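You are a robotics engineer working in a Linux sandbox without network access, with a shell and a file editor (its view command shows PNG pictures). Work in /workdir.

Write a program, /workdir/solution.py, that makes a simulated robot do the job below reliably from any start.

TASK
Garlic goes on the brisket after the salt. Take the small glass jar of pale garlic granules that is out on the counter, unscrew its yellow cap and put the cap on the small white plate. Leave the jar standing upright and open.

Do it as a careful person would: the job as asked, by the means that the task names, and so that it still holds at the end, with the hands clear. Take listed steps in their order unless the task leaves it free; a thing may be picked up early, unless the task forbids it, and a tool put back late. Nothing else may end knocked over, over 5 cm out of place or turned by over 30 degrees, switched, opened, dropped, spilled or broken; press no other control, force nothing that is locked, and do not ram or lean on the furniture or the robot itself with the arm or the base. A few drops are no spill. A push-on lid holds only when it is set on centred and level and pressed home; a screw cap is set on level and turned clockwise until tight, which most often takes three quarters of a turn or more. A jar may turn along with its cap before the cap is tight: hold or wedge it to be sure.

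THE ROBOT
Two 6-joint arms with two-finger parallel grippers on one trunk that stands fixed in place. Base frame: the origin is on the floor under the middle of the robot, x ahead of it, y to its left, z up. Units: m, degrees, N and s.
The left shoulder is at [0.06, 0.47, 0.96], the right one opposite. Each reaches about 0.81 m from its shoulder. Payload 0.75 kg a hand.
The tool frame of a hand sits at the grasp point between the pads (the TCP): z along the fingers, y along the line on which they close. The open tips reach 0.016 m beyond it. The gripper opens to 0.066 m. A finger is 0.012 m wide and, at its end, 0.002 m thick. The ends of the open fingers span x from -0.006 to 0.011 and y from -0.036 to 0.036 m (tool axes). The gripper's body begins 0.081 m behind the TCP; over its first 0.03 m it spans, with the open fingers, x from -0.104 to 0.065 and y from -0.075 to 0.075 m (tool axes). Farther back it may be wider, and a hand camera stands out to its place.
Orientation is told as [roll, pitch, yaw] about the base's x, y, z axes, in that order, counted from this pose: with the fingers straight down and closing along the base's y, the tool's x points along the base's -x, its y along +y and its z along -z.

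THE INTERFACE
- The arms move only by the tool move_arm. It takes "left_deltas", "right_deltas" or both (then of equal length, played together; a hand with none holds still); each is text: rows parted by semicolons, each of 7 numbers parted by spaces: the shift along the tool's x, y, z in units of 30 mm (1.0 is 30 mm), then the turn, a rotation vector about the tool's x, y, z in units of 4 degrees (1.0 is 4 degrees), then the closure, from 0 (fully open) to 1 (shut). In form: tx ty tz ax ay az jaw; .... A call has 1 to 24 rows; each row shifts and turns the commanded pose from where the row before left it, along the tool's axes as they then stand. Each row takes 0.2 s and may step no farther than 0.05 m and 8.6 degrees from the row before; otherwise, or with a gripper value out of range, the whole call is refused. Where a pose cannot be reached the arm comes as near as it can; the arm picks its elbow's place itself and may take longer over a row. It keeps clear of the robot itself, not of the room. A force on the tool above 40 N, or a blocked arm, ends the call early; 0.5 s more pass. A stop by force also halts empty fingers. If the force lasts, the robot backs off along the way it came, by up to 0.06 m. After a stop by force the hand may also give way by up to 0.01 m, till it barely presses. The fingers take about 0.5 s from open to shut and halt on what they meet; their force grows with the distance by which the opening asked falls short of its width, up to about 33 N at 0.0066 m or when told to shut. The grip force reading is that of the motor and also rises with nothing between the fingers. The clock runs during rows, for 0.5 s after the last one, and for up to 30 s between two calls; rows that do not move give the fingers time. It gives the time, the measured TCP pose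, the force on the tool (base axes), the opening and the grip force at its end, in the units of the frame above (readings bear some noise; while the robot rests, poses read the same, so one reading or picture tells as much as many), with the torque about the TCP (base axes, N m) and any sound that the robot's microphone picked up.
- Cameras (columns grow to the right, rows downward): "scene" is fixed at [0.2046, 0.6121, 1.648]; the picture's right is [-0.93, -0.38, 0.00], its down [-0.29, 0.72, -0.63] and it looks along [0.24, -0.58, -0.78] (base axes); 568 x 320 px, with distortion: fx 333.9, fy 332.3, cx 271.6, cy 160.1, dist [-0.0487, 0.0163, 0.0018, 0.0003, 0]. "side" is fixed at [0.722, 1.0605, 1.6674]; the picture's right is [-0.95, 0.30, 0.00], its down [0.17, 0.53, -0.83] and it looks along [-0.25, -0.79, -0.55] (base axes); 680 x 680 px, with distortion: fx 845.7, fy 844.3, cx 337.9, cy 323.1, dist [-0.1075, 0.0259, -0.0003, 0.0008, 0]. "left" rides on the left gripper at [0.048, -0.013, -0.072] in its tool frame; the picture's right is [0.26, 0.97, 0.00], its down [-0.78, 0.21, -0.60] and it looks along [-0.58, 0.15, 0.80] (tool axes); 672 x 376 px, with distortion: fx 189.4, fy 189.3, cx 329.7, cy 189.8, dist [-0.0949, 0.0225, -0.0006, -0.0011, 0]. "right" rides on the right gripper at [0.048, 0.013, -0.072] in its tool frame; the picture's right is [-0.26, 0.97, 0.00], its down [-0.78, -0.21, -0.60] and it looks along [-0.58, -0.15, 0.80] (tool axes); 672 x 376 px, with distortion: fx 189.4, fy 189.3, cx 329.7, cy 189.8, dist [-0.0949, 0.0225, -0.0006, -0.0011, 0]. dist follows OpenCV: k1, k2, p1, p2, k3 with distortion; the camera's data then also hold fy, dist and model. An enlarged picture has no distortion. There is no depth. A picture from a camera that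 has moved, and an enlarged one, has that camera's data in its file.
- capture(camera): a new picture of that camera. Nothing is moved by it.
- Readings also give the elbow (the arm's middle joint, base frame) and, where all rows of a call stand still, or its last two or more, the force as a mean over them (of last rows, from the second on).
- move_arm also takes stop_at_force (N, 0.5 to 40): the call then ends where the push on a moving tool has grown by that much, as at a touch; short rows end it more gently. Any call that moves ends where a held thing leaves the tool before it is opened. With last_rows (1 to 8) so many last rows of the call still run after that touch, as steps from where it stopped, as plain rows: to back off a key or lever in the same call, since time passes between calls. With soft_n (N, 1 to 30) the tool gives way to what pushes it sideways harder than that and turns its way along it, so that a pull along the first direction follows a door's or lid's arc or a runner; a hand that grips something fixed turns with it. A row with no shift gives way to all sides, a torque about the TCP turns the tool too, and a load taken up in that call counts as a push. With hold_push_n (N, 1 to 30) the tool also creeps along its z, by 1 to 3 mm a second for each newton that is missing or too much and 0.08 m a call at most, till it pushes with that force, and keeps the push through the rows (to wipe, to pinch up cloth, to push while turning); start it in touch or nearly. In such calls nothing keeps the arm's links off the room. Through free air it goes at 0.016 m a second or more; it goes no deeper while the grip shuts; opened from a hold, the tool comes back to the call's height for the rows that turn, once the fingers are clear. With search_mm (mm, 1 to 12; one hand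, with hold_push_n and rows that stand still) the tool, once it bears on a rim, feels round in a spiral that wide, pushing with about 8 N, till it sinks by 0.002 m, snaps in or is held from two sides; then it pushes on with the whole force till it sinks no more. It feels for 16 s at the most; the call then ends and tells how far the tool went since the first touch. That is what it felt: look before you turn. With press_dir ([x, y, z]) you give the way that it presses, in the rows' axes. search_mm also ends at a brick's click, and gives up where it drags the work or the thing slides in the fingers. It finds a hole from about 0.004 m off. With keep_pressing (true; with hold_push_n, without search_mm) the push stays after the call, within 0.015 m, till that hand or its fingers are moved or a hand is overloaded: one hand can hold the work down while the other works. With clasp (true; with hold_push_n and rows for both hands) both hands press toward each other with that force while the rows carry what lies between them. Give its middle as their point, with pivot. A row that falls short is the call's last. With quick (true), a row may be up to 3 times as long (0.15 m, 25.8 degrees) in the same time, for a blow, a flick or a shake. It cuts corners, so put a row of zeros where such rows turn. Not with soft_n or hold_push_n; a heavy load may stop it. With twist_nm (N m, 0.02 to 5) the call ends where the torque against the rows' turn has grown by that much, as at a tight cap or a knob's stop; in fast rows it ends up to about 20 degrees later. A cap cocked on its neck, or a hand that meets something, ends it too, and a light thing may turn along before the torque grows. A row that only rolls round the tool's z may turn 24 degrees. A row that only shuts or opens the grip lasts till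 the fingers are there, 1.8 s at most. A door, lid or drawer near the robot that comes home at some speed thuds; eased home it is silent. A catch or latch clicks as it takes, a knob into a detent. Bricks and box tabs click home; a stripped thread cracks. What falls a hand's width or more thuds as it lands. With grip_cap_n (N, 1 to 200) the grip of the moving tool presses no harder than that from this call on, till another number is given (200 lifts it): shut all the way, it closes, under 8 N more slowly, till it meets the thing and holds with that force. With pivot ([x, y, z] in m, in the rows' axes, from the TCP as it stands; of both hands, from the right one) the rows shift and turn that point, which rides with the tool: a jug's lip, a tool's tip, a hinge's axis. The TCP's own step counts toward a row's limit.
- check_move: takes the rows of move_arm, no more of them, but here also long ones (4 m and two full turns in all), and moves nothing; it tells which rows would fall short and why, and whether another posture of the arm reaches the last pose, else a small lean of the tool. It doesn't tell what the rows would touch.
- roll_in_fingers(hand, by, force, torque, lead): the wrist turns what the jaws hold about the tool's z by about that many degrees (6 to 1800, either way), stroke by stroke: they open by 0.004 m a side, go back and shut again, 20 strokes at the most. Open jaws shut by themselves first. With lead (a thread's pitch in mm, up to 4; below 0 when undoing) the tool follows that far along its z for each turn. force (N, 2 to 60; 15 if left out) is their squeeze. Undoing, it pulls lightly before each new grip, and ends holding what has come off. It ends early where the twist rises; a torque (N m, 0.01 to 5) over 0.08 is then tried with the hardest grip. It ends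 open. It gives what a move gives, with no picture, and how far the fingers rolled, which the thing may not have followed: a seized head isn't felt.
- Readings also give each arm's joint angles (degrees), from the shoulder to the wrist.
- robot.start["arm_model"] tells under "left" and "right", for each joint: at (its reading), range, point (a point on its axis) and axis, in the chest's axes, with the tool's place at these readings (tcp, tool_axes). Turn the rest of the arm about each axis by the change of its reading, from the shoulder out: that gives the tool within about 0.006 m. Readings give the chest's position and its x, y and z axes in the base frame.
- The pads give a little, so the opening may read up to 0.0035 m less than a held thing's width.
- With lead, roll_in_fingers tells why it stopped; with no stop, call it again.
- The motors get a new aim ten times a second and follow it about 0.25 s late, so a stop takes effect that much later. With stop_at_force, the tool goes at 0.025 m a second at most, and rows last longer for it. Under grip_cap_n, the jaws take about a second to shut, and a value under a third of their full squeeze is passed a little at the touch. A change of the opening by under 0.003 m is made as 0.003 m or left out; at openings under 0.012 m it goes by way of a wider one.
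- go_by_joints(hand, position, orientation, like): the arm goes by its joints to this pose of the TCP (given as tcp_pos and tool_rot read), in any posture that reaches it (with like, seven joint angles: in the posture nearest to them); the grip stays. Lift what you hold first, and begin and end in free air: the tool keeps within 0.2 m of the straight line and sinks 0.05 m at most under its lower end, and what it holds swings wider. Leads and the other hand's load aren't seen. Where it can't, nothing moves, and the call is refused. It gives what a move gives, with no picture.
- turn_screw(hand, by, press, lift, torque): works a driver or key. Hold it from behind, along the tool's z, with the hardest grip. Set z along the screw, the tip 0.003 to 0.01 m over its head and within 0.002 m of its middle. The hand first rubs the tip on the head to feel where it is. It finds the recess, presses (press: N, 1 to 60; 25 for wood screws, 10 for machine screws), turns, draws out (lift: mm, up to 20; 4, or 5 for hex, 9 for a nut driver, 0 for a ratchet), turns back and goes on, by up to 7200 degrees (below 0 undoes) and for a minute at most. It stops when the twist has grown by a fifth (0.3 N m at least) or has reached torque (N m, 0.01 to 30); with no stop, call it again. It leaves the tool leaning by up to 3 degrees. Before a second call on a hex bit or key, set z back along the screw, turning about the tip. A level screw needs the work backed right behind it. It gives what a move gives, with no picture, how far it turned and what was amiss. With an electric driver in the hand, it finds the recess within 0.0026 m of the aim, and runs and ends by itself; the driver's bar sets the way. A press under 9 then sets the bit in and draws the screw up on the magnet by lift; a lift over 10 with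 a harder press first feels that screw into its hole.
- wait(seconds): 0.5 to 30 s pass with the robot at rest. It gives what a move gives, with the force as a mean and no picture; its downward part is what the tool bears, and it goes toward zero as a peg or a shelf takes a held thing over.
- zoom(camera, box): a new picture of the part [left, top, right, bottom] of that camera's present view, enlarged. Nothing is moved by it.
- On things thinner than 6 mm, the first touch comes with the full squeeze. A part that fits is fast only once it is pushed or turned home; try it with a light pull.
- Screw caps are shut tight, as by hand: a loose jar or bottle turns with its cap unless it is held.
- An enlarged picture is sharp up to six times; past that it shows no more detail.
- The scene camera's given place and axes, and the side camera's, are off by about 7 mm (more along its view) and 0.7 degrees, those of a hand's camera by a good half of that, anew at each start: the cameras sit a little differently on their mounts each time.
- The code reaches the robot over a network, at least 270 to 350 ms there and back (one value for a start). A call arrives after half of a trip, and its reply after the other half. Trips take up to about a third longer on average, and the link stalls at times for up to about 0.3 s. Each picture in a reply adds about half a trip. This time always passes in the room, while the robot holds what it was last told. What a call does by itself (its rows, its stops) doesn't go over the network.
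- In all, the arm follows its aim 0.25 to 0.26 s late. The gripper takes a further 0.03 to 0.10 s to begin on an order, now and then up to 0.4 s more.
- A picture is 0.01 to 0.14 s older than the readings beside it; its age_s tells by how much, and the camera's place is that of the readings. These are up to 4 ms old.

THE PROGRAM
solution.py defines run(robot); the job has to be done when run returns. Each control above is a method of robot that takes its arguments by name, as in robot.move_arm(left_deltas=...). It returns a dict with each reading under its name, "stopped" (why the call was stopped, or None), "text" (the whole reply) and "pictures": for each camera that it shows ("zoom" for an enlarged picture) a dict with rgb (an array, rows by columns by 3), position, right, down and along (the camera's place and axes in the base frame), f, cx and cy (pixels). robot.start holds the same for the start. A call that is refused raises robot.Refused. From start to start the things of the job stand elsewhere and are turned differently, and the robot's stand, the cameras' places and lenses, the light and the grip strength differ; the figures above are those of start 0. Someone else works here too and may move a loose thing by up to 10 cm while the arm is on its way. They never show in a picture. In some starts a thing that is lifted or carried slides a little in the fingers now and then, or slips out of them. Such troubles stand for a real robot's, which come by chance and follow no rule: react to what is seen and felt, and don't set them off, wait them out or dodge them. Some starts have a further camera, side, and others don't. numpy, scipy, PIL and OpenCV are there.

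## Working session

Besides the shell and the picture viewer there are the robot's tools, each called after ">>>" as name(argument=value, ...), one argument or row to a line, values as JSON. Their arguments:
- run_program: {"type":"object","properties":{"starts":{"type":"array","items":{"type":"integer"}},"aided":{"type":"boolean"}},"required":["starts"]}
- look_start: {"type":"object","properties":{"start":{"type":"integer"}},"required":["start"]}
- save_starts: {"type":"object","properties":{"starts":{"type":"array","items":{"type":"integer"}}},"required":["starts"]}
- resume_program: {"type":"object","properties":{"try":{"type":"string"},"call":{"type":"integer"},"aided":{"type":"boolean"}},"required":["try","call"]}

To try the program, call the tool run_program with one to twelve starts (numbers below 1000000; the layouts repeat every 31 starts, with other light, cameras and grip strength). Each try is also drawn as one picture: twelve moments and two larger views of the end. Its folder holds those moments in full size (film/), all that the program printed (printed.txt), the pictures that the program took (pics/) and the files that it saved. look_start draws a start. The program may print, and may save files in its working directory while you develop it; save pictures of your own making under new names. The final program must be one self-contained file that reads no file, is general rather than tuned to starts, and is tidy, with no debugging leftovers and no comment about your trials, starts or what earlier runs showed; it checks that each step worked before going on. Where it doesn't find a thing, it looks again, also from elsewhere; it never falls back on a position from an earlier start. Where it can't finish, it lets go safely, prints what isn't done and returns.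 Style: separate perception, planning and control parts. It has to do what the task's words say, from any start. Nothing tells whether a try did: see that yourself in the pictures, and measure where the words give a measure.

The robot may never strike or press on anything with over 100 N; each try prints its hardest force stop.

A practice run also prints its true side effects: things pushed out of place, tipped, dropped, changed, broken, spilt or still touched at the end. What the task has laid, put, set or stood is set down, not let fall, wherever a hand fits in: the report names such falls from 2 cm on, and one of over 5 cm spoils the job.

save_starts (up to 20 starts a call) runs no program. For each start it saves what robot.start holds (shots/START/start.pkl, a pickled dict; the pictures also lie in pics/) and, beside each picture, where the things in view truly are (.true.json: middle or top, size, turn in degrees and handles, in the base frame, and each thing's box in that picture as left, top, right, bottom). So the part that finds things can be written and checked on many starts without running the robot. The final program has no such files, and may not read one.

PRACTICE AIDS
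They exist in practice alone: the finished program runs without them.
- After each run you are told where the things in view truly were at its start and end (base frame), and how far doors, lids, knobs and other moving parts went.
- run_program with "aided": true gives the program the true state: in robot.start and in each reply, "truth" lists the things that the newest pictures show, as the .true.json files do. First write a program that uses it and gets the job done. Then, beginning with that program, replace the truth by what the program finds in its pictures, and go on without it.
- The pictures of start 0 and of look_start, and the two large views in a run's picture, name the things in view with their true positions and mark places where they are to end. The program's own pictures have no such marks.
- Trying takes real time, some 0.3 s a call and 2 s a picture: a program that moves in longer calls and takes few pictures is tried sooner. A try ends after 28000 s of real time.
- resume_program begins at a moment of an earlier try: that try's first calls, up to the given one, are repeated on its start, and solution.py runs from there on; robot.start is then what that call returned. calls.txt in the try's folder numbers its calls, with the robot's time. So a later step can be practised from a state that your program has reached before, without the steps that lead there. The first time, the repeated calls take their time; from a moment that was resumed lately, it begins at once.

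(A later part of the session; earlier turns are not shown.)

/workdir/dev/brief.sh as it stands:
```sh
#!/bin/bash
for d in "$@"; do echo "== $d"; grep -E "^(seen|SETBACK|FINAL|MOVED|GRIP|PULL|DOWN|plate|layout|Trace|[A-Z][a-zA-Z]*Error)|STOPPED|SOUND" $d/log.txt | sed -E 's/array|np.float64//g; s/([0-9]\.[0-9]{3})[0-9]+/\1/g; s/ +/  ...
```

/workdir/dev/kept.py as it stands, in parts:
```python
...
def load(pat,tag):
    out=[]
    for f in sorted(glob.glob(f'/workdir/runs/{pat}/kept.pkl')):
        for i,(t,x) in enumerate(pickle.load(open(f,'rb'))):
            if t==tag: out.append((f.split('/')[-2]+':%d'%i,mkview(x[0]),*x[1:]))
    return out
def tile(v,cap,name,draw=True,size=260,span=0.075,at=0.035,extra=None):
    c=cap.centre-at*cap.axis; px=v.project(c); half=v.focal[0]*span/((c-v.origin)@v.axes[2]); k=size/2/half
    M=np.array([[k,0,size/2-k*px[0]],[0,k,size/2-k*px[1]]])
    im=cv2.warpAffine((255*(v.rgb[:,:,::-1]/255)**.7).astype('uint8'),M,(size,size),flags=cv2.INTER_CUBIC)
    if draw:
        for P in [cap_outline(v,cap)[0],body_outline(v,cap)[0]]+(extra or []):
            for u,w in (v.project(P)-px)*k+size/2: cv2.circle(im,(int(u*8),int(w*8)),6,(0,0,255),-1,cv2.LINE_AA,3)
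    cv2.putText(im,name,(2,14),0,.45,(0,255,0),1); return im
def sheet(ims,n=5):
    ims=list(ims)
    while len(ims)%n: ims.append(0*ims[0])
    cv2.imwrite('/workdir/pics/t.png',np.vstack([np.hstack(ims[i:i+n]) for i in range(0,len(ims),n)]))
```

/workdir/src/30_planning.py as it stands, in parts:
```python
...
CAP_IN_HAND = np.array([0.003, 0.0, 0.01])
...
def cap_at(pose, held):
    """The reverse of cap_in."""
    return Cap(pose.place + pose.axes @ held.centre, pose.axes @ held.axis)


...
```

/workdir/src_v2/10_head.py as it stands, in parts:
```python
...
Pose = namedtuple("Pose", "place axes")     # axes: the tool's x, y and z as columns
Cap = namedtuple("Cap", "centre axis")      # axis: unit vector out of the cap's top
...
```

>>> run_program(
  starts=[23,24,27,12],
  aided=true,
)

```text
start 23: the program ran to its end; ended at 381 s after 276 calls; force stops 0; side effects: garlic/cap on the floor; picture: runs/015_start23/film.png
truly, at the start (base frame, m): spice jar middle [0.473, -0.06, 0.96], turned -74.0 degrees; side plate middle [0.43, 0.194, 0.92], turned 97.0 degrees; lid middle [0.473, -0.06, 1.004], turned -74.0 degrees; paper towel on the roll middle [0.639, -0.383, 1.067], its own corners [[0.706, -0.399, 0.93], [0.707, -0.398, 1.201], [0.648, -0.315, 1.204], [0.653, -0.314, 0.933]], 3% lying open; paper towel on the roll middle [0.659, -0.343, 1.066], its own corners [[0.583, -0.379, 0.93], [0.563, -0.358, 1.2], [0.707, -0.398, 1.201], [0.707, -0.399, 0.93]], 5% lying open; roll of paper towels middle [0.658, -0.37, 1.069], turned -90.0 degrees; pepper lid middle [0.702, -0.166, 1.039], turned -125.0 degrees; wooden towel holder middle [0.658, -0.37, 1.089], turned -65.0 degrees; jar of black pepper middle [0.702, -0.166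, 0.977], turned -125.0 degrees
truly, at the end (base frame, m): spice jar middle [0.336, 0.058, 0.96], turned -42.0 degrees; side plate middle [0.43, 0.194, 0.92], turned 97.0 degrees; paper towel on the roll middle [0.639, -0.383, 1.067], its own corners [[0.706, -0.399, 0.93], [0.707, -0.398, 1.201], [0.648, -0.315, 1.204], [0.653, -0.314, 0.933]], 3% lying open; paper towel on the roll middle [0.659, -0.343, 1.066], its own corners [[0.583, -0.379, 0.93], [0.563, -0.358, 1.2], [0.707, -0.398, 1.201], [0.707, -0.399, 0.93]], 5% lying open; roll of paper towels middle [0.658, -0.37, 1.069], turned -90.0 degrees; wooden towel holder middle [0.658, -0.37, 1.089], turned -65.0 degrees; pepper lid middle [0.702, -0.166, 1.039], turned -125.0 degrees; jar of black pepper middle [0.702, -0.166, 0.977], turned -125.0 degrees; cap of the dish soap middle [0.622, 0.68, 1.117], turned 80.0 degrees; tap lever middle [0.64, 0.58, 0.98], turned to -0.0 degrees (shut 0.0, open 40.0); mixer tap spout middle [0.718, 0.52, 1.181], turned to 0.0 degrees (shut 0.0, open 60.0); bottle of dish soap middle [0.622, 0.68, 1.017], turned 80.0 degrees
truly, parts that move: tap lever turns from 0 (shut) to 40 (open) degrees: -0 at the start, -0 to -0 on the way, -0 at the end; mixer tap spout turns from 0 (shut) to 60 (open) degrees: 0 at the start, 0 to 0 on the way, 0 at the end
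Setback: the cap is not in the fingers
Setback: the cap could not be found
Setback: the cap could not be found
Setback: the cap could not be found
Setback: the cap could not be found
Setback: the cap could not be found
Setback: the cap could not be found
Setback: the cap could not be found
Setback: the cap could not be found
Setback: the cap could not be found
Setback: the cap could not be found
Setback: the cap could not be found
Not done: the cap was not seen on the plate

start 24: the program ran to its end; ended at 192 s after 114 calls; force stops 0; side effects: none; picture: runs/015_start24/film.png
truly, at the start (base frame, m): spice jar middle [0.456, 0.005, 0.96], turned 170.0 degrees; side plate middle [0.457, 0.205, 0.92], turned -137.0 degrees; lid middle [0.456, 0.005, 1.004], turned 170.0 degrees
truly, at the end (base frame, m): spice jar middle [0.41, 0.048, 0.96], turned 179.0 degrees; side plate middle [0.457, 0.205, 0.92], turned -137.0 degrees; paper towel on the roll middle [0.689, -0.383, 1.067], its own corners [[0.756, -0.399, 0.93], [0.757, -0.398, 1.201], [0.698, -0.315, 1.204], [0.703, -0.314, 0.933]], 3% lying open; paper towel on the roll middle [0.709, -0.342, 1.066], its own corners [[0.633, -0.379, 0.93], [0.613, -0.358, 1.2], [0.757, -0.398, 1.201], [0.757, -0.398, 0.93]], 5% lying open; roll of paper towels middle [0.708, -0.37, 1.069], turned -90.0 degrees; lid middle [0.456, 0.205, 0.925], turned -167.0 degrees; wooden towel holder middle [0.708, -0.37, 1.089], turned -65.0 degrees; pepper lid middle [0.753, -0.166, 1.039], turned -125.0 degrees; jar of black pepper middle [0.753, -0.166, 0.977], turned -125.0 degrees
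truly, parts that move: left spice cupboard door turns from 0 (shut) to 105 (open) degrees: 0 at the start, 0 to 0 on the way, 0 at the end; tap lever turns from 0 (shut) to 40 (open) degrees: -0 at the start, -0 to -0 on the way, -0 at the end
Setback: the cap is not in the fingers
Done: the jar stands open and its cap lies on the plate.

start 27: the program ran to its end; ended at 358 s after 279 calls; force stops 0; side effects: garlic/cap on the floor; garlic/cap was dropped, not set down; picture: runs/015_start27/film.png
truly, at the start (base frame, m): spice jar middle [0.461, -0.05, 0.96], turned -13.0 degrees; side plate middle [0.428, 0.174, 0.92], turned -162.0 degrees; lid middle [0.461, -0.05, 1.004], turned -13.0 degrees
truly, at the end (base frame, m): spice jar middle [0.4, 0.02, 0.96], turned -8.0 degrees; side plate middle [0.428, 0.174, 0.92], turned -162.0 degrees; paper towel on the roll middle [0.689, -0.433, 1.067], its own corners [[0.756, -0.449, 0.93], [0.757, -0.448, 1.201], [0.698, -0.365, 1.204], [0.703, -0.364, 0.933]], 3% lying open; paper towel on the roll middle [0.709, -0.393, 1.066], its own corners [[0.633, -0.429, 0.93], [0.613, -0.408, 1.2], [0.757, -0.448, 1.201], [0.757, -0.449, 0.93]], 5% lying open; roll of paper towels middle [0.708, -0.42, 1.069], turned -90.0 degrees; wooden towel holder middle [0.708, -0.42, 1.089], turned -65.0 degrees; pepper lid middle [0.752, -0.216, 1.039], turned -125.0 degrees; jar of black pepper middle [0.752, -0.216, 0.977], turned -125.0 degrees; cap of the dish soap middle [0.672, 0.63, 1.117], turned 80.0 degrees; tap lever middle [0.69, 0.53, 0.98], turned to -0.0 degrees (shut 0.0, open 40.0)
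truly, parts that move: tap lever turns from 0 (shut) to 40 (open) degrees: -0 at the start, -0 to -0 on the way, -0 at the end
Setback: the jar has slid in the fingers
Setback: the cap is not in the fingers
Setback: the cap could not be found
Setback: the cap could not be found
Setback: the cap could not be found
Setback: the cap could not be found
Setback: the cap could not be found
Setback: the cap could not be found
Setback: the cap could not be found
Setback: the cap could not be found
Setback: the cap could not be found
Setback: the cap could not be found
Not done: the cap was not seen on the plate

start 12: the program ran to its end; ended at 315 s after 193 calls; force stops 0; side effects: none; picture: runs/015_start12/film.png
truly, at the start (base frame, m): spice jar middle [0.515, -0.178, 0.96], turned -149.0 degrees; side plate middle [0.505, 0.068, 0.92], turned -15.0 degrees; lid middle [0.515, -0.178, 1.004], turned -149.0 degrees; cap of the dish soap middle [0.672, 0.58, 1.117], turned 80.0 degrees; bottle of dish soap middle [0.672, 0.58, 1.017], turned 80.0 degrees; tap lever middle [0.69, 0.48, 0.98], turned to -0.0 degrees (shut 0.0, open 40.0); mixer tap spout middle [0.768, 0.42, 1.181], turned to 0.0 degrees (shut 0.0, open 60.0); sponge middle [0.67, 0.7, 0.927]
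truly, at the end (base frame, m): spice jar middle [0.392, -0.026, 0.96], turned -119.0 degrees; side plate middle [0.505, 0.068, 0.92], turned -15.0 degrees; paper towel on the roll middle [0.689, -0.483, 1.067], its own corners [[0.756, -0.499, 0.93], [0.757, -0.498, 1.201], [0.698, -0.415, 1.204], [0.703, -0.414, 0.933]], 3% lying open; paper towel on the roll middle [0.708, -0.443, 1.066], its own corners [[0.633, -0.479, 0.93], [0.613, -0.458, 1.2], [0.757, -0.498, 1.201], [0.757, -0.499, 0.93]], 5% lying open; roll of paper towels middle [0.708, -0.47, 1.069], turned -90.0 degrees; lid middle [0.352, 0.009, 0.919], turned -180.0 degrees; pepper lid middle [0.752, -0.266, 1.039], turned -125.0 degrees; wooden towel holder middle [0.708, -0.47, 1.089], turned -65.0 degrees; cap of the dish soap middle [0.672, 0.58, 1.117], turned 80.0 degrees; jar of black pepper middle [0.752, -0.266, 0.977], turned -125.0 degrees; tap lever middle [0.69, 0.48, 0.98], turned to -0.0 degrees (shut 0.0, open 40.0); bottle of dish soap middle [0.672, 0.58, 1.017], turned 80.0 degrees
truly, parts that move: tap lever turns from 0 (shut) to 40 (open) degrees: -0 at the start, -0 to -0 on the way, -0 at the end; mixer tap spout turns from 0 (shut) to 60 (open) degrees: 0 at the start, 0 to 0 on the way, 0 at the end
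Setback: the cap is not in the fingers
Setback: the cap lies too close to the jar
Setback: the cap lies too close to the jar
Setback: the cap lies too close to the jar
Setback: the cap lies too close to the jar
Setback: the cap lies too close to the jar
Setback: the cap lies too close to the jar
Setback: the cap lies too close to the jar
Setback: the cap lies too close to the jar
Setback: the cap lies too close to the jar
Setback: the cap lies too close to the jar
Setback: the cap lies too close to the jar
Not done: the cap was not seen on the plate
```

View /workdir/runs/015_start12/film.png

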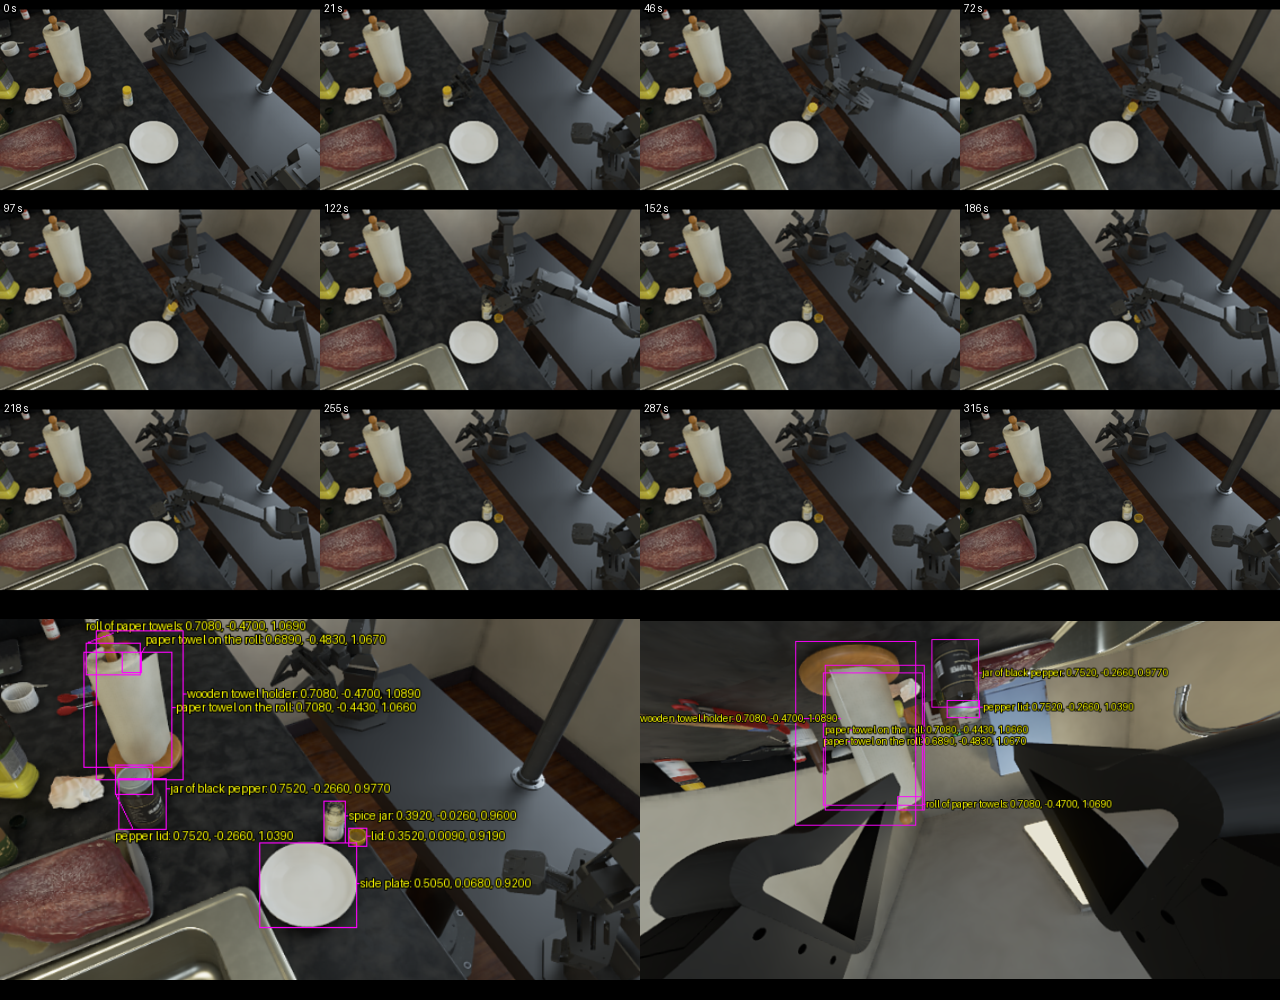

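```bash
cd /workdir && for s in 23 24 27 12; do W=250 dev/brief.sh runs/015_start$s | grep -vE "^(seen|GRIP)" | head -14; grep -B3 -A8 "SETBACK the cap is not in" runs/015_start$s/log.txt | grep -E "truth| l \[" | head -3 | cut -c1-250; grep -E "LOOSE|walls" runs/015_start$s/log.txt | head -5; done
```

```text
== runs/015_start23
layout Layout(jar=([ 0.478, -0.053, 0.91 ]), plate=([0.432, 0.194, 0.91 ]), edge=(0.290), clarity=np.float32(0.926)) station Station(foot=([0.34 , 0.055, 0.91 ]), axis=([0., 0., 1.])) offset [-0.007 0.011 0.006]
PULL 0.006 [0.329 0.071 0.971] 0.038
SETBACK the cap is not in the fingers
plate [0.424 0.205 0.91 ] (([0.429, 0.194, 0.91 ]), np.float32(0.779)) 0.066
FINAL []
SETBACK the cap could not be found
plate [0.429 0.194 0.91 ] (([0.432, 0.194, 0.91 ]), np.float32(0.786)) 0.066
FINAL []
SETBACK the cap could not be found
plate [0.432 0.194 0.91 ] (([0.432, 0.194, 0.91 ]), np.float32(0.785)) 0.066
FINAL []
SETBACK the cap could not be found
plate [0.432 0.194 0.91 ] (([0.432, 0.194, 0.91 ]), np.float32(0.784)) 0.066
      l [0.3782, 0.2013, 1.0352] [-0.3, 0.5, 3.8] F[14.4, -12.6, 6.1] T[0.27, 0.17, -0.09] gap 0.0 22.0 q[40, 11, 0, 80, 1, 89, 44]
      l [0.3782, 0.2017, 1.0351] [-0.3, 0.5, 4.2] F[13.2, -11.6, 4.8] T[0.14, 0.33, -0.04] gap 0.0542 0.1 q[40, 11, 0, 80, 1, 89, 44]
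      l [0.3779, 0.203, 1.0613] [-0.2, 0.6, 4.2] F[-8.1, 6.3, -8.9] T[-0.15, -0.3, 0.03] gap 0.0542 0.2 q[40, 11, 0, 75, 1, 94, 44]
      walls 0.95/0.13
== runs/015_start24
layout Layout(jar=([0.463, 0.007, 0.91 ]), plate=([0.459, 0.206, 0.91 ]), edge=(0.346), clarity=np.float32(0.911)) station Station(foot=([0.416, 0.045, 0.91 ]), axis=([-0.100, 0.119, 0.987])) offset [0.006 0.001 0.009]
PULL 0.007 [0.409 0.064 0.978] 0.037
SETBACK the cap is not in the fingers
plate [0.465 0.207 0.91 ] (([0.45 , 0.209, 0.91 ]), np.float32(0.803)) 0.066
FINAL [([-0.075, -0.114, 0.009 ])]
plate [0.45 0.209 0.91 ] (([0.45 , 0.209, 0.91 ]), np.float32(0.694)) 0.038
plate [0.45 0.209 0.91 ] (([0.453, 0.209, 0.91 ]), np.float32(0.661)) 0.038
DOWN [0.460 0.208 0.941] 0.038
plate [0.453 0.209 0.91 ] (([0.45 , 0.209, 0.91 ]), np.float32(0.791)) 0.066
FINAL [([ 0.001, -0.000, 0.009 ])]
      l [0.4182, 0.2006, 1.0343] [-0.5, 0.6, 6.8] F[14.5, -10.8, 5.8] T[0.01, 0.16, -0.03] gap 0.0 25.8 q[37, 18, 0, 71, 1, 92, 43]
      l [0.418, 0.2008, 1.0339] [-0.4, 0.7, 7.0] F[-6.0, 4.2, -4.8] T[-0.2, -0.27, 0.0] gap 0.0539 0.1 q[37, 18, 0, 71, 1, 91, 44]
      l [0.4176, 0.2013, 1.0617] [-0.6, 0.5, 7.2] F[-16.1, 11.3, -10.2] T[-0.19, -0.24, 0.02] gap 0.0539 0.1 q[37, 18, 0, 66, 1, 96, 44]
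      walls 0.97/0.41
LOOSE [0.393  0.0973 0.91  ] [0.3761 0.0972 0.91  ] 0 [0.4078 0.0586 0.9117]
LOOSE [0.3761 0.0972 0.91  ] [0.3768 0.0976 0.91  ] 0 [0.4078 0.0586 0.9117]
LOOSE [0.3768 0.0976 0.91  ] [0.3806 0.0965 0.91  ] 0 [0.4078 0.0586 0.9117]
== runs/015_start27
layout Layout(jar=([ 0.456, -0.056, 0.91 ]), plate=([0.426, 0.17 , 0.91 ]), edge=(0.334), clarity=np.float32(0.920)) station Station(foot=([0.404, 0.005, 0.91 ]), axis=([-0.133, 0.180, 0.974])) offset [ 0.021 -0.000 0.006]
SETBACK the jar has slid in the fingers
layout Layout(jar=([ 0.459, -0.051, 0.91 ]), plate=([0.426, 0.17 , 0.91 ]), edge=(0.332), clarity=np.float32(0.920)) station Station(foot=([0.402, 0.01 , 0.91 ]), axis=([-0.124 , 0.166, 0.978])) offset [ 0.021 -0.001 0.006]
PULL 0.006 [0.413 0.017 0.973] 0.038
SETBACK the cap is not in the fingers
plate [0.447 0.168 0.91 ] (([0.429, 0.173, 0.91 ]), np.float32(0.805)) 0.065
FINAL []
SETBACK the cap could not be found
plate [0.429 0.173 0.91 ] (([0.426, 0.173, 0.91 ]), np.float32(0.783)) 0.065
FINAL []
SETBACK the cap could not be found
plate [0.426 0.173 0.91 ] (([0.426, 0.173, 0.91 ]), np.float32(0.780)) 0.065
FINAL []
      l [0.4002, 0.1656, 1.0357] [-0.3, 0.4, 1.7] F[14.6, -13.9, 3.8] T[-0.13, -0.34, -0.02] gap 0.0 17.3 q[42, 20, 0, 68, 1, 93, 43]
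      l [0.3997, 0.1667, 1.0359] [-0.3, 0.5, 1.9] F[14.0, -13.7, 3.2] T[-0.09, -0.18, -0.05] gap 0.0547 0.0 q[42, 20, 0, 68, 1, 93, 43]
      l [0.3995, 0.1675, 1.0656] [-0.6, 0.3, 2.1] F[-14.8, 11.7, -9.0] T[-0.18, -0.19, -0.02] gap 0.0547 0.1 q[41, 20, 0, 62, 1, 98, 44]
      walls 0.96/0.30
== runs/015_start12
layout Layout(jar=([ 0.498, -0.187, 0.91 ]), plate=([0.489, 0.056, 0.91 ]), edge=(0.326), clarity=np.float32(0.919)) station Station(foot=([ 0.376, -0.045, 0.91 ]), axis=([-0.152, 0.249, 0.956])) offset [ 0.008 0.024 -0.001]
PULL 0.004 [ 0.378 -0.002 0.965 ] 0.037
PULL 0.014 [ 0.378 -0.002 0.965 ] 0.037
SETBACK the cap is not in the fingers
plate [0.497 0.080 0.91 ] (([0.51 , 0.071, 0.91 ]), np.float32(0.730)) 0.065
FINAL [([-0.143, -0.064, 0.009 ])]
SETBACK the cap lies too close to the jar
plate [0.51 0.071 0.91 ] (([0.507, 0.071, 0.91 ]), np.float32(0.753)) 0.065
FINAL []
SETBACK the cap lies too close to the jar
plate [0.507 0.071 0.91 ] (([0.507, 0.068, 0.91 ]), np.float32(0.746)) 0.065
FINAL []
SETBACK the cap lies too close to the jar
      l [0.4352, 0.0935, 1.034] [-4.6, -5.0, -1.5] F[-21.7, 19.8, -12.0] T[-0.2, -0.31, -0.02] gap 0.0 22.5 q[45, 33, 0, 47, 0, 93, 43]
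      l [0.4359, 0.0939, 1.0343] [-4.7, -5.0, -1.0] F[-1.3, 0.7, 3.1] T[0.28, 0.21, -0.05] gap 0.0541 0.0 q[45, 33, 0, 47, 0, 93, 44]
      l [0.4249, 0.1057, 1.0614] [-4.8, -4.8, -0.9] F[19.8, -20.4, 9.2] T[-0.22, -0.31, 0.05] gap 0.0541 0.1 q[45, 30, 0, 47, 0, 96, 44]
      walls 0.93/0.43
LOOSE [ 0.3359 -0.002   0.91  ] [0.3595 0.0109 0.91  ] 0 [ 0.401  -0.028   0.9168]
LOOSE [ 0.3359 -0.002   0.91  ] [0.3594 0.0109 0.91  ] 0 [ 0.401  -0.028   0.9168]
LOOSE [ 0.3359 -0.002   0.91  ] [0.3593 0.0109 0.91  ] 0 [ 0.401  -0.028   0.9168]
LOOSE [ 0.3359 -0.002   0.91  ] [0.3592 0.011  0.91  ] 0 [ 0.401  -0.028   0.9168]
```

```bash
cd /workdir && for d in runs/01[1-5]_*; do n=$(grep -c "SETBACK the jar has slid" $d/log.txt); l=$(grep -m1 "^layout" $d/log.txt | sed -E 's/array|np.float64|np.float32//g; s/([0-9]\.[0-9]{3})[0-9]+/\1/g; s/ +/ /g; s/[][()]//g; s/, 0.91 *//g; s/, clarity=[0-9.]*//' | cut -c15-130); g=$(grep -E "^(plate|DOWN)" $d/log.txt | awk '{printf "%s ", $NF}'); echo "$d slid=$n $l | $g"; done
```

```text
runs/011_start0 slid=0 ar=0.534, 0.037, plate=0.501, 0.311, edge=0.352 station Stationfoot=0.432, 0.135, axis=0., 0., 1. offset -0.017 0.00 | 0.0378 0.0378 0.0378 
runs/011_start1 slid=0 ar=0.493, 0.036, plate=0.486, 0.221, edge=0.314 station Stationfoot=0.384, 0.09 , axis=0., 0., 1. offset -0.007 -0.0 | 0.0374 0.0374 0.0374 
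runs/011_start4 slid=0 ar=0.388, 0.050, plate=0.477, 0.221, edge=0.304 station Stationfoot=0.374, 0.08 , axis=0., 0., 1. offset -0.000 -0.0 | 0.0383 0.0383 0.038 
runs/012_start1 slid=0 ar=0.493, 0.035 , plate=0.486, 0.221, edge=0.314 station Stationfoot=0.384, 0.09 , axis=0., 0., 1. offset -0.008 -0. | 
runs/012_start4 slid=0 ar=0.387, 0.052, plate=0.477, 0.221, edge=0.304 station Stationfoot=0.374, 0.08 , axis=0., 0., 1. offset -0.000 -0.0 | 
runs/013_start14 slid=0 ar= 0.509, -0.072, plate=0.456, 0.167, edge=0.340 station Stationfoot=0.41 , 0.015, axis=-0.126, 0.164, 0.978 offset | 0.038 0.038 0.038 0.066 
runs/013_start15 slid=1 ar= 0.513, -0.076, plate=0.408, 0.197, edge=0.292 station Stationfoot=0.362, 0.035, axis=-0.049, 0.071, 0.996 offset | 0.0382 0.0374 0.0371 0.0659 
runs/013_start16 slid=0 ar= 0.409, -0.142, plate=0.414, 0.224, edge=0.292 station Stationfoot=0.362, 0.065, axis=-0.010, 0.014 , 0.999 offse | 0.038 0.038 0.038 0.066 
runs/013_start29 slid=0 ar= 0.422, -0.196, plate=0.372, 0.011, edge=0.296 station Stationfoot=0.536, 0.01 , axis=-0.315, 0.304, 0.898 offset | 0.0372 0.0372 0.0372 0.0372 0.0372 0.0372 0.0372 0.0372 0.0372 0.0372 0.0372 0.0372 0.0372 0.0372 0.0372 0.0372 0.0372 0.0372 0.066 
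runs/014_start19 slid=0 ar= 0.507, -0.037, plate=0.399, 0.248, edge=0.264 station Stationfoot=0.374, 0.08 , axis=0., 0., 1. offset -0.002 -0 | 0.0384 0.0384 0.0385 0.066 
runs/014_start20 slid=1 ar= 0.419 , -0.170, plate=0.393, 0.065, edge=0.284 station Stationfoot= 0.354, -0.095, axis=-0.172, 0.332, 0.927 off | 0.0375 0.0375 0.0372 0.066 
runs/014_start21 slid=0 ar=0.442, 0.009, plate=0.477, 0.209, edge=0.336 station Stationfoot=0.386, 0.075, axis=-0.022, 0.026, 0.999 offset - | 0.0381 0.0381 0.0381 0.066 
runs/014_start23 slid=0  | 
runs/014_start24 slid=0  | 
runs/014_start26 slid=0 ar= 0.446, -0.043 , plate=0.435, 0.179, edge=0.344 station Stationfoot=0.414, 0.01 , axis=-0.137, 0.178, 0.974 offse | 0.0382 0.0382 0.0382 0.066 
runs/014_start27 slid=0  | 
runs/014_start28 slid=0 ar= 0.432, -0.021, plate=0.408, 0.203, edge=0.286 station Stationfoot=0.356, 0.045, axis=-0.029, 0.042, 0.998 offset | 0.0381 0.0381 0.0381 0.0661 
runs/014_start29 slid=0 ar= 0.422, -0.198 , plate=0.372, 0.011, edge=0.296 station Stationfoot= 0.366, -0.155, axis=-0.226, 0.462, 0.857 off | 0.0376 0.0376 0.0376 0.0656 
runs/014_start30 slid=0 ar= 0.43 , -0.103, plate=0.405, 0.146, edge=0.296 station Stationfoot= 0.366, -0.015, axis=-0.110, 0.175, 0.978 offs | 0.0381 0.0381 0.0381 0.0659 
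runs/015_start12 slid=0 ar= 0.498, -0.187, plate=0.489, 0.056, edge=0.326 station Stationfoot= 0.376, -0.045, axis=-0.152, 0.249, 0.956 offs | 0.0659 0.0659 0.0659 0.0659 0.0659 0.0659 0.0659 0.0659 0.0659 0.0659 0.0659 
runs/015_start23 slid=0 ar= 0.478, -0.053, plate=0.432, 0.194, edge=0.290 station Stationfoot=0.34 , 0.055, axis=0., 0., 1. offset -0.007 0. | 0.066 0.066 0.066 0.066 0.066 0.066 0.066 0.066 0.066 0.066 0.066 
runs/015_start24 slid=0 ar=0.463, 0.007, plate=0.459, 0.206, edge=0.346 station Stationfoot=0.416, 0.045, axis=-0.100, 0.119, 0.987 offset 0 | 0.0661 0.0381 0.0381 0.0381 0.0661 
runs/015_start27 slid=1 ar= 0.456, -0.056, plate=0.426, 0.17 , edge=0.334 station Stationfoot=0.404, 0.005, axis=-0.133, 0.180, 0.974 offset | 0.0655 0.0655 0.0655 0.0655 0.0655 0.0655 0.0655 0.0655 0.0655 0.0655 
```

```bash
cd /workdir && grep -E "truth|^plate|^DOWN|^PULL| l \[" runs/013_start15/log.txt | tail -42 | cut -c1-210; cat > dev/t_plate.py <<'E'
exec(open('/workdir/dev/kept.py').read())
ims=[]
for pat in sys.argv[1:]:
  for name,v,plate,found,pose in load(pat,'plate'):
    pose=Pose(*pose)
    if len(ims)<24: ims.append(tile(v,cap_at(pose,Cap(CAP_IN_HAND,np.array([0,0,-1.]))),name,size=260,span=.06,at=0,draw=False))
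sheet(ims,6)
E
python dev/t_plate.py 013_start15 014_start20 014_start29 013_start14
```

```text
   truth {'spice jar': ([0.373, 0.057, 0.96], 0, 140.0), 'side plate': ([0.403, 0.202, 0.92], 0, -168.0), 'lid': ([0.373, 0.057, 1.006], 0, -91.0)}
      l [0.3747, 0.0619, 1.0144] [1.1, 0.2, -174.6] F[16.1, -19.4, 7.7] T[0.31, 0.32, -0.05] gap 0.0382 33.5 q[52, 33, 0, 50, 0, 96, -122]
      l [0.3755, 0.0607, 1.0154] [0.3, -0.6, -111.0] F[-16.1, 23.0, -3.7] T[-0.1, -0.06, -0.05] gap 0.0382 32.7 q[52, 34, 0, 48, 0, 97, -59]
      l [0.3756, 0.0597, 1.0156] [0.5, -0.6, -110.8] F[-9.0, 12.6, -5.0] T[0.26, 0.19, -0.04] gap 0.0542 0.1 q[52, 34, 0, 48, 0, 97, -58]
      l [0.373, 0.0578, 1.0168] [1.1, 0.5, -174.3] F[-1.6, 3.4, -7.5] T[-0.22, -0.22, 0.01] gap 0.0542 0.1 q[53, 34, 0, 49, 0, 96, -122]
   truth {'spice jar': ([0.374, 0.056, 0.96], 0, 140.0), 'side plate': ([0.403, 0.202, 0.92], 0, -168.0), 'lid': ([0.374, 0.056, 1.007], 0, -27.0)}
      l [0.3743, 0.0598, 1.0202] [1.0, 0.4, -174.9] F[-12.3, 15.4, -8.6] T[-0.17, -0.26, 0.08] gap 0.0542 0.0 q[52, 34, 0, 48, 0, 97, -122]
      l [0.3751, 0.0611, 1.0206] [0.9, 0.4, -174.8] F[4.7, -6.4, 8.2] T[0.31, 0.25, 0.04] gap 0.0381 33.2 q[52, 34, 0, 48, 0, 97, -122]
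      l [0.3769, 0.0598, 1.0216] [0.4, -0.5, -111.4] F[-15.2, 18.4, 0.7] T[0.1, -0.14, -0.1] gap 0.0381 32.6 q[52, 35, 0, 46, 0, 99, -59]
      l [0.3781, 0.0582, 1.0214] [0.7, -0.7, -110.8] F[-9.3, 11.1, -3.3] T[0.09, -0.08, 0.04] gap 0.0539 0.0 q[52, 35, 0, 45, 0, 99, -58]
      l [0.3749, 0.0587, 1.0159] [1.2, 0.5, -174.7] F[16.6, -20.8, 8.2] T[0.18, 0.25, -0.01] gap 0.0539 0.0 q[52, 34, 0, 49, 0, 96, -122]
   truth {'spice jar': ([0.375, 0.056, 0.96], 0, 140.0), 'side plate': ([0.403, 0.202, 0.92], 0, -168.0), 'lid': ([0.375, 0.056, 1.007], 0, 37.0)}
      l [0.3755, 0.061, 1.0169] [0.9, 0.7, -174.9] F[5.2, -4.7, 0.6] T[0.04, 0.01, 0.03] gap 0.0382 32.2 q[52, 34, 0, 49, 0, 96, -122]
      l [0.377, 0.0588, 1.0176] [0.4, -0.2, -110.8] F[-8.9, 15.8, 0.4] T[0.19, 0.09, -0.05] gap 0.0382 32.5 q[52, 35, 0, 46, 0, 98, -58]
      l [0.377, 0.0586, 1.0248] [0.6, -0.4, -110.7] F[-14.2, 21.5, -9.8] T[-0.13, -0.25, 0.0] gap 0.0382 32.9 q[52, 35, 0, 45, 0, 100, -58]
PULL 0.00719600144360006 [0.3639 0.0579 0.96  ] 0.0382
      l [0.3773, 0.057, 1.0468] [0.9, -0.8, -110.7] F[-16.3, 21.3, -11.4] T[-0.19, -0.31, 0.05] gap 0.0382 33.0 q[52, 37, 0, 37, 0, 105, -58]
      l [0.3479, 0.095, 1.0588] [1.0, -0.7, -111.0] F[13.5, -16.7, 7.7] T[0.14, 0.22, 0.0] gap 0.0382 32.8 q[52, 23, 0, 58, 0, 98, -59]
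      l [0.3483, 0.2075, 1.0349] [-0.7, 0.3, 1.9] F[12.0, -11.5, 4.3] T[0.3, 0.19, -0.07] gap 0.0382 32.9 q[42, 6, 0, 88, 1, 86, 44]
   truth {'spice jar': ([0.374, 0.056, 0.96], 0, 140.0), 'side plate': ([0.403, 0.202, 0.92], 0, -168.0), 'lid': ([0.346, 0.203, 1.026], 5, -147.0)}
plate [0.3975 0.2086 0.91  ] (array([0.396, 0.212, 0.91 ]), np.float32(0.6843152)) 0.0382
      l [0.3746, 0.2116, 0.9868] [-0.2, -0.1, 2.8] F[0.5, -2.0, 6.2] T[0.07, 0.33, 0.02] gap 0.0374 30.9 q[39, 10, 0, 91, 0, 79, 42]
   truth {'spice jar': ([0.374, 0.056, 0.96], 0, 140.0), 'side plate': ([0.403, 0.202, 0.92], 0, -168.0), 'lid': ([0.372, 0.207, 0.976], 4, -153.0)}
plate [0.396 0.212 0.91 ] (array([0.399, 0.209, 0.91 ]), np.float32(0.6598992)) 0.0374
      l [0.4018, 0.2087, 0.9541] [0.1, 0.2, 2.3] F[-11.9, 8.1, -1.8] T[0.19, 0.28, 0.08] gap 0.0373 29.9 q[37, 16, 0, 89, 0, 75, 40]
      l [0.4052, 0.2066, 0.944] [-0.3, -0.3, 2.3] F[1.3, -2.9, 4.7] T[0.18, 0.27, 0.05] gap 0.0373 29.8 q[37, 17, 0, 89, 0, 73, 40]
      l [0.4052, 0.2068, 0.9366] [-0.4, -0.3, 2.4] F[3.5, -2.5, 11.0] T[0.3, 0.43, 0.01] gap 0.0373 29.4 q[37, 18, 0, 90, 0, 72, 40]
      l [0.4054, 0.2068, 0.9367] [-0.4, -0.4, 2.4] F[-2.4, 0.5, 4.0] T[-0.03, -0.11, 0.03] gap 0.0371 30.2 q[37, 18, 0, 90, 0, 72, 40]
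DOWN [0.4054 0.2068 0.9367] 0.0371
      l [0.4047, 0.2072, 0.9376] [-0.2, -0.1, 2.4] F[-5.5, 4.6, -5.6] T[-0.21, -0.25, 0.02] gap 0.0371 29.7 q[37, 18, 0, 90, 0, 72, 40]
      l [0.4051, 0.2072, 0.9386] [-0.2, -0.2, 2.4] F[-1.2, 0.3, -3.2] T[0.08, 0.18, 0.03] gap 0.0542 0.0 q[37, 18, 0, 90, 0, 72, 40]
      l [0.4053, 0.2071, 0.9389] [-0.2, -0.2, 2.4] F[-0.5, -0.2, -1.9] T[0.1, 0.12, 0.02] gap 0.0542 0.0 q[37, 18, 0, 90, 0, 72, 40]
      l [0.405, 0.2076, 0.9674] [-0.4, -0.3, 2.4] F[-0.6, -1.0, -8.4] T[-0.26, -0.18, 0.01] gap 0.0542 0.0 q[37, 16, 0, 87, 0, 77, 40]
      l [0.35, 0.2504, 1.0299] [-0.7, -0.7, 2.4] F[10.4, -7.0, 2.3] T[-0.21, -0.23, -0.02] gap 0.0542 0.1 q[37, 0, 0, 95, 0, 83, 40]
      l [0.349, 0.2509, 1.03] [-0.6, -0.6, 2.4] F[8.8, -6.9, 1.0] T[-0.18, -0.21, 0.02] gap 0.0659 0.0 q[37, 0, 0, 96, 0, 83, 40]
   truth {'spice jar': ([0.37, 0.06, 0.96], 0, 142.0), 'side plate': ([0.403, 0.202, 0.92], 0, -168.0), 'lid': ([0.404, 0.203, 0.925], 0, -156.0)}
   truth {'spice jar': ([0.37, 0.06, 0.96], 0, 142.0), 'side plate': ([0.403, 0.202, 0.92], 0, -168.0), 'lid': ([0.404, 0.203, 0.925], 0, -156.0)}
      l [0.3421, 0.2051, 1.0546] [0.1, -0.4, 2.5] F[-9.8, 9.4, -6.1] T[-0.22, -0.14, -0.04] gap 0.0659 0.1 q[43, 5, 0, 85, 0, 90, 46]
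   truth {'spice jar': ([0.37, 0.06, 0.96], 0, 142.0), 'side plate': ([0.403, 0.202, 0.92], 0, -168.0), 'lid': ([0.404, 0.203, 0.925], 0, -156.0)}
plate [0.399 0.209 0.91 ] (array([0.396, 0.212, 0.91 ]), np.float32(0.78296006)) 0.0659
   truth {'spice jar': ([0.37, 0.06, 0.96], 0, 142.0), 'side plate': ([0.403, 0.202, 0.92], 0, -168.0), 'lid': ([0.404, 0.203, 0.925], 0, -156.0)}
      l [0.2988, 0.4183, 1.1704] [-0.5, -0.1, -45.1] F[0.9, -0.7, -7.3] T[0.0, -0.32, 0.08] gap 0.0659 0.1 q[12, -18, 0, 87, 0, 111, -33]
```

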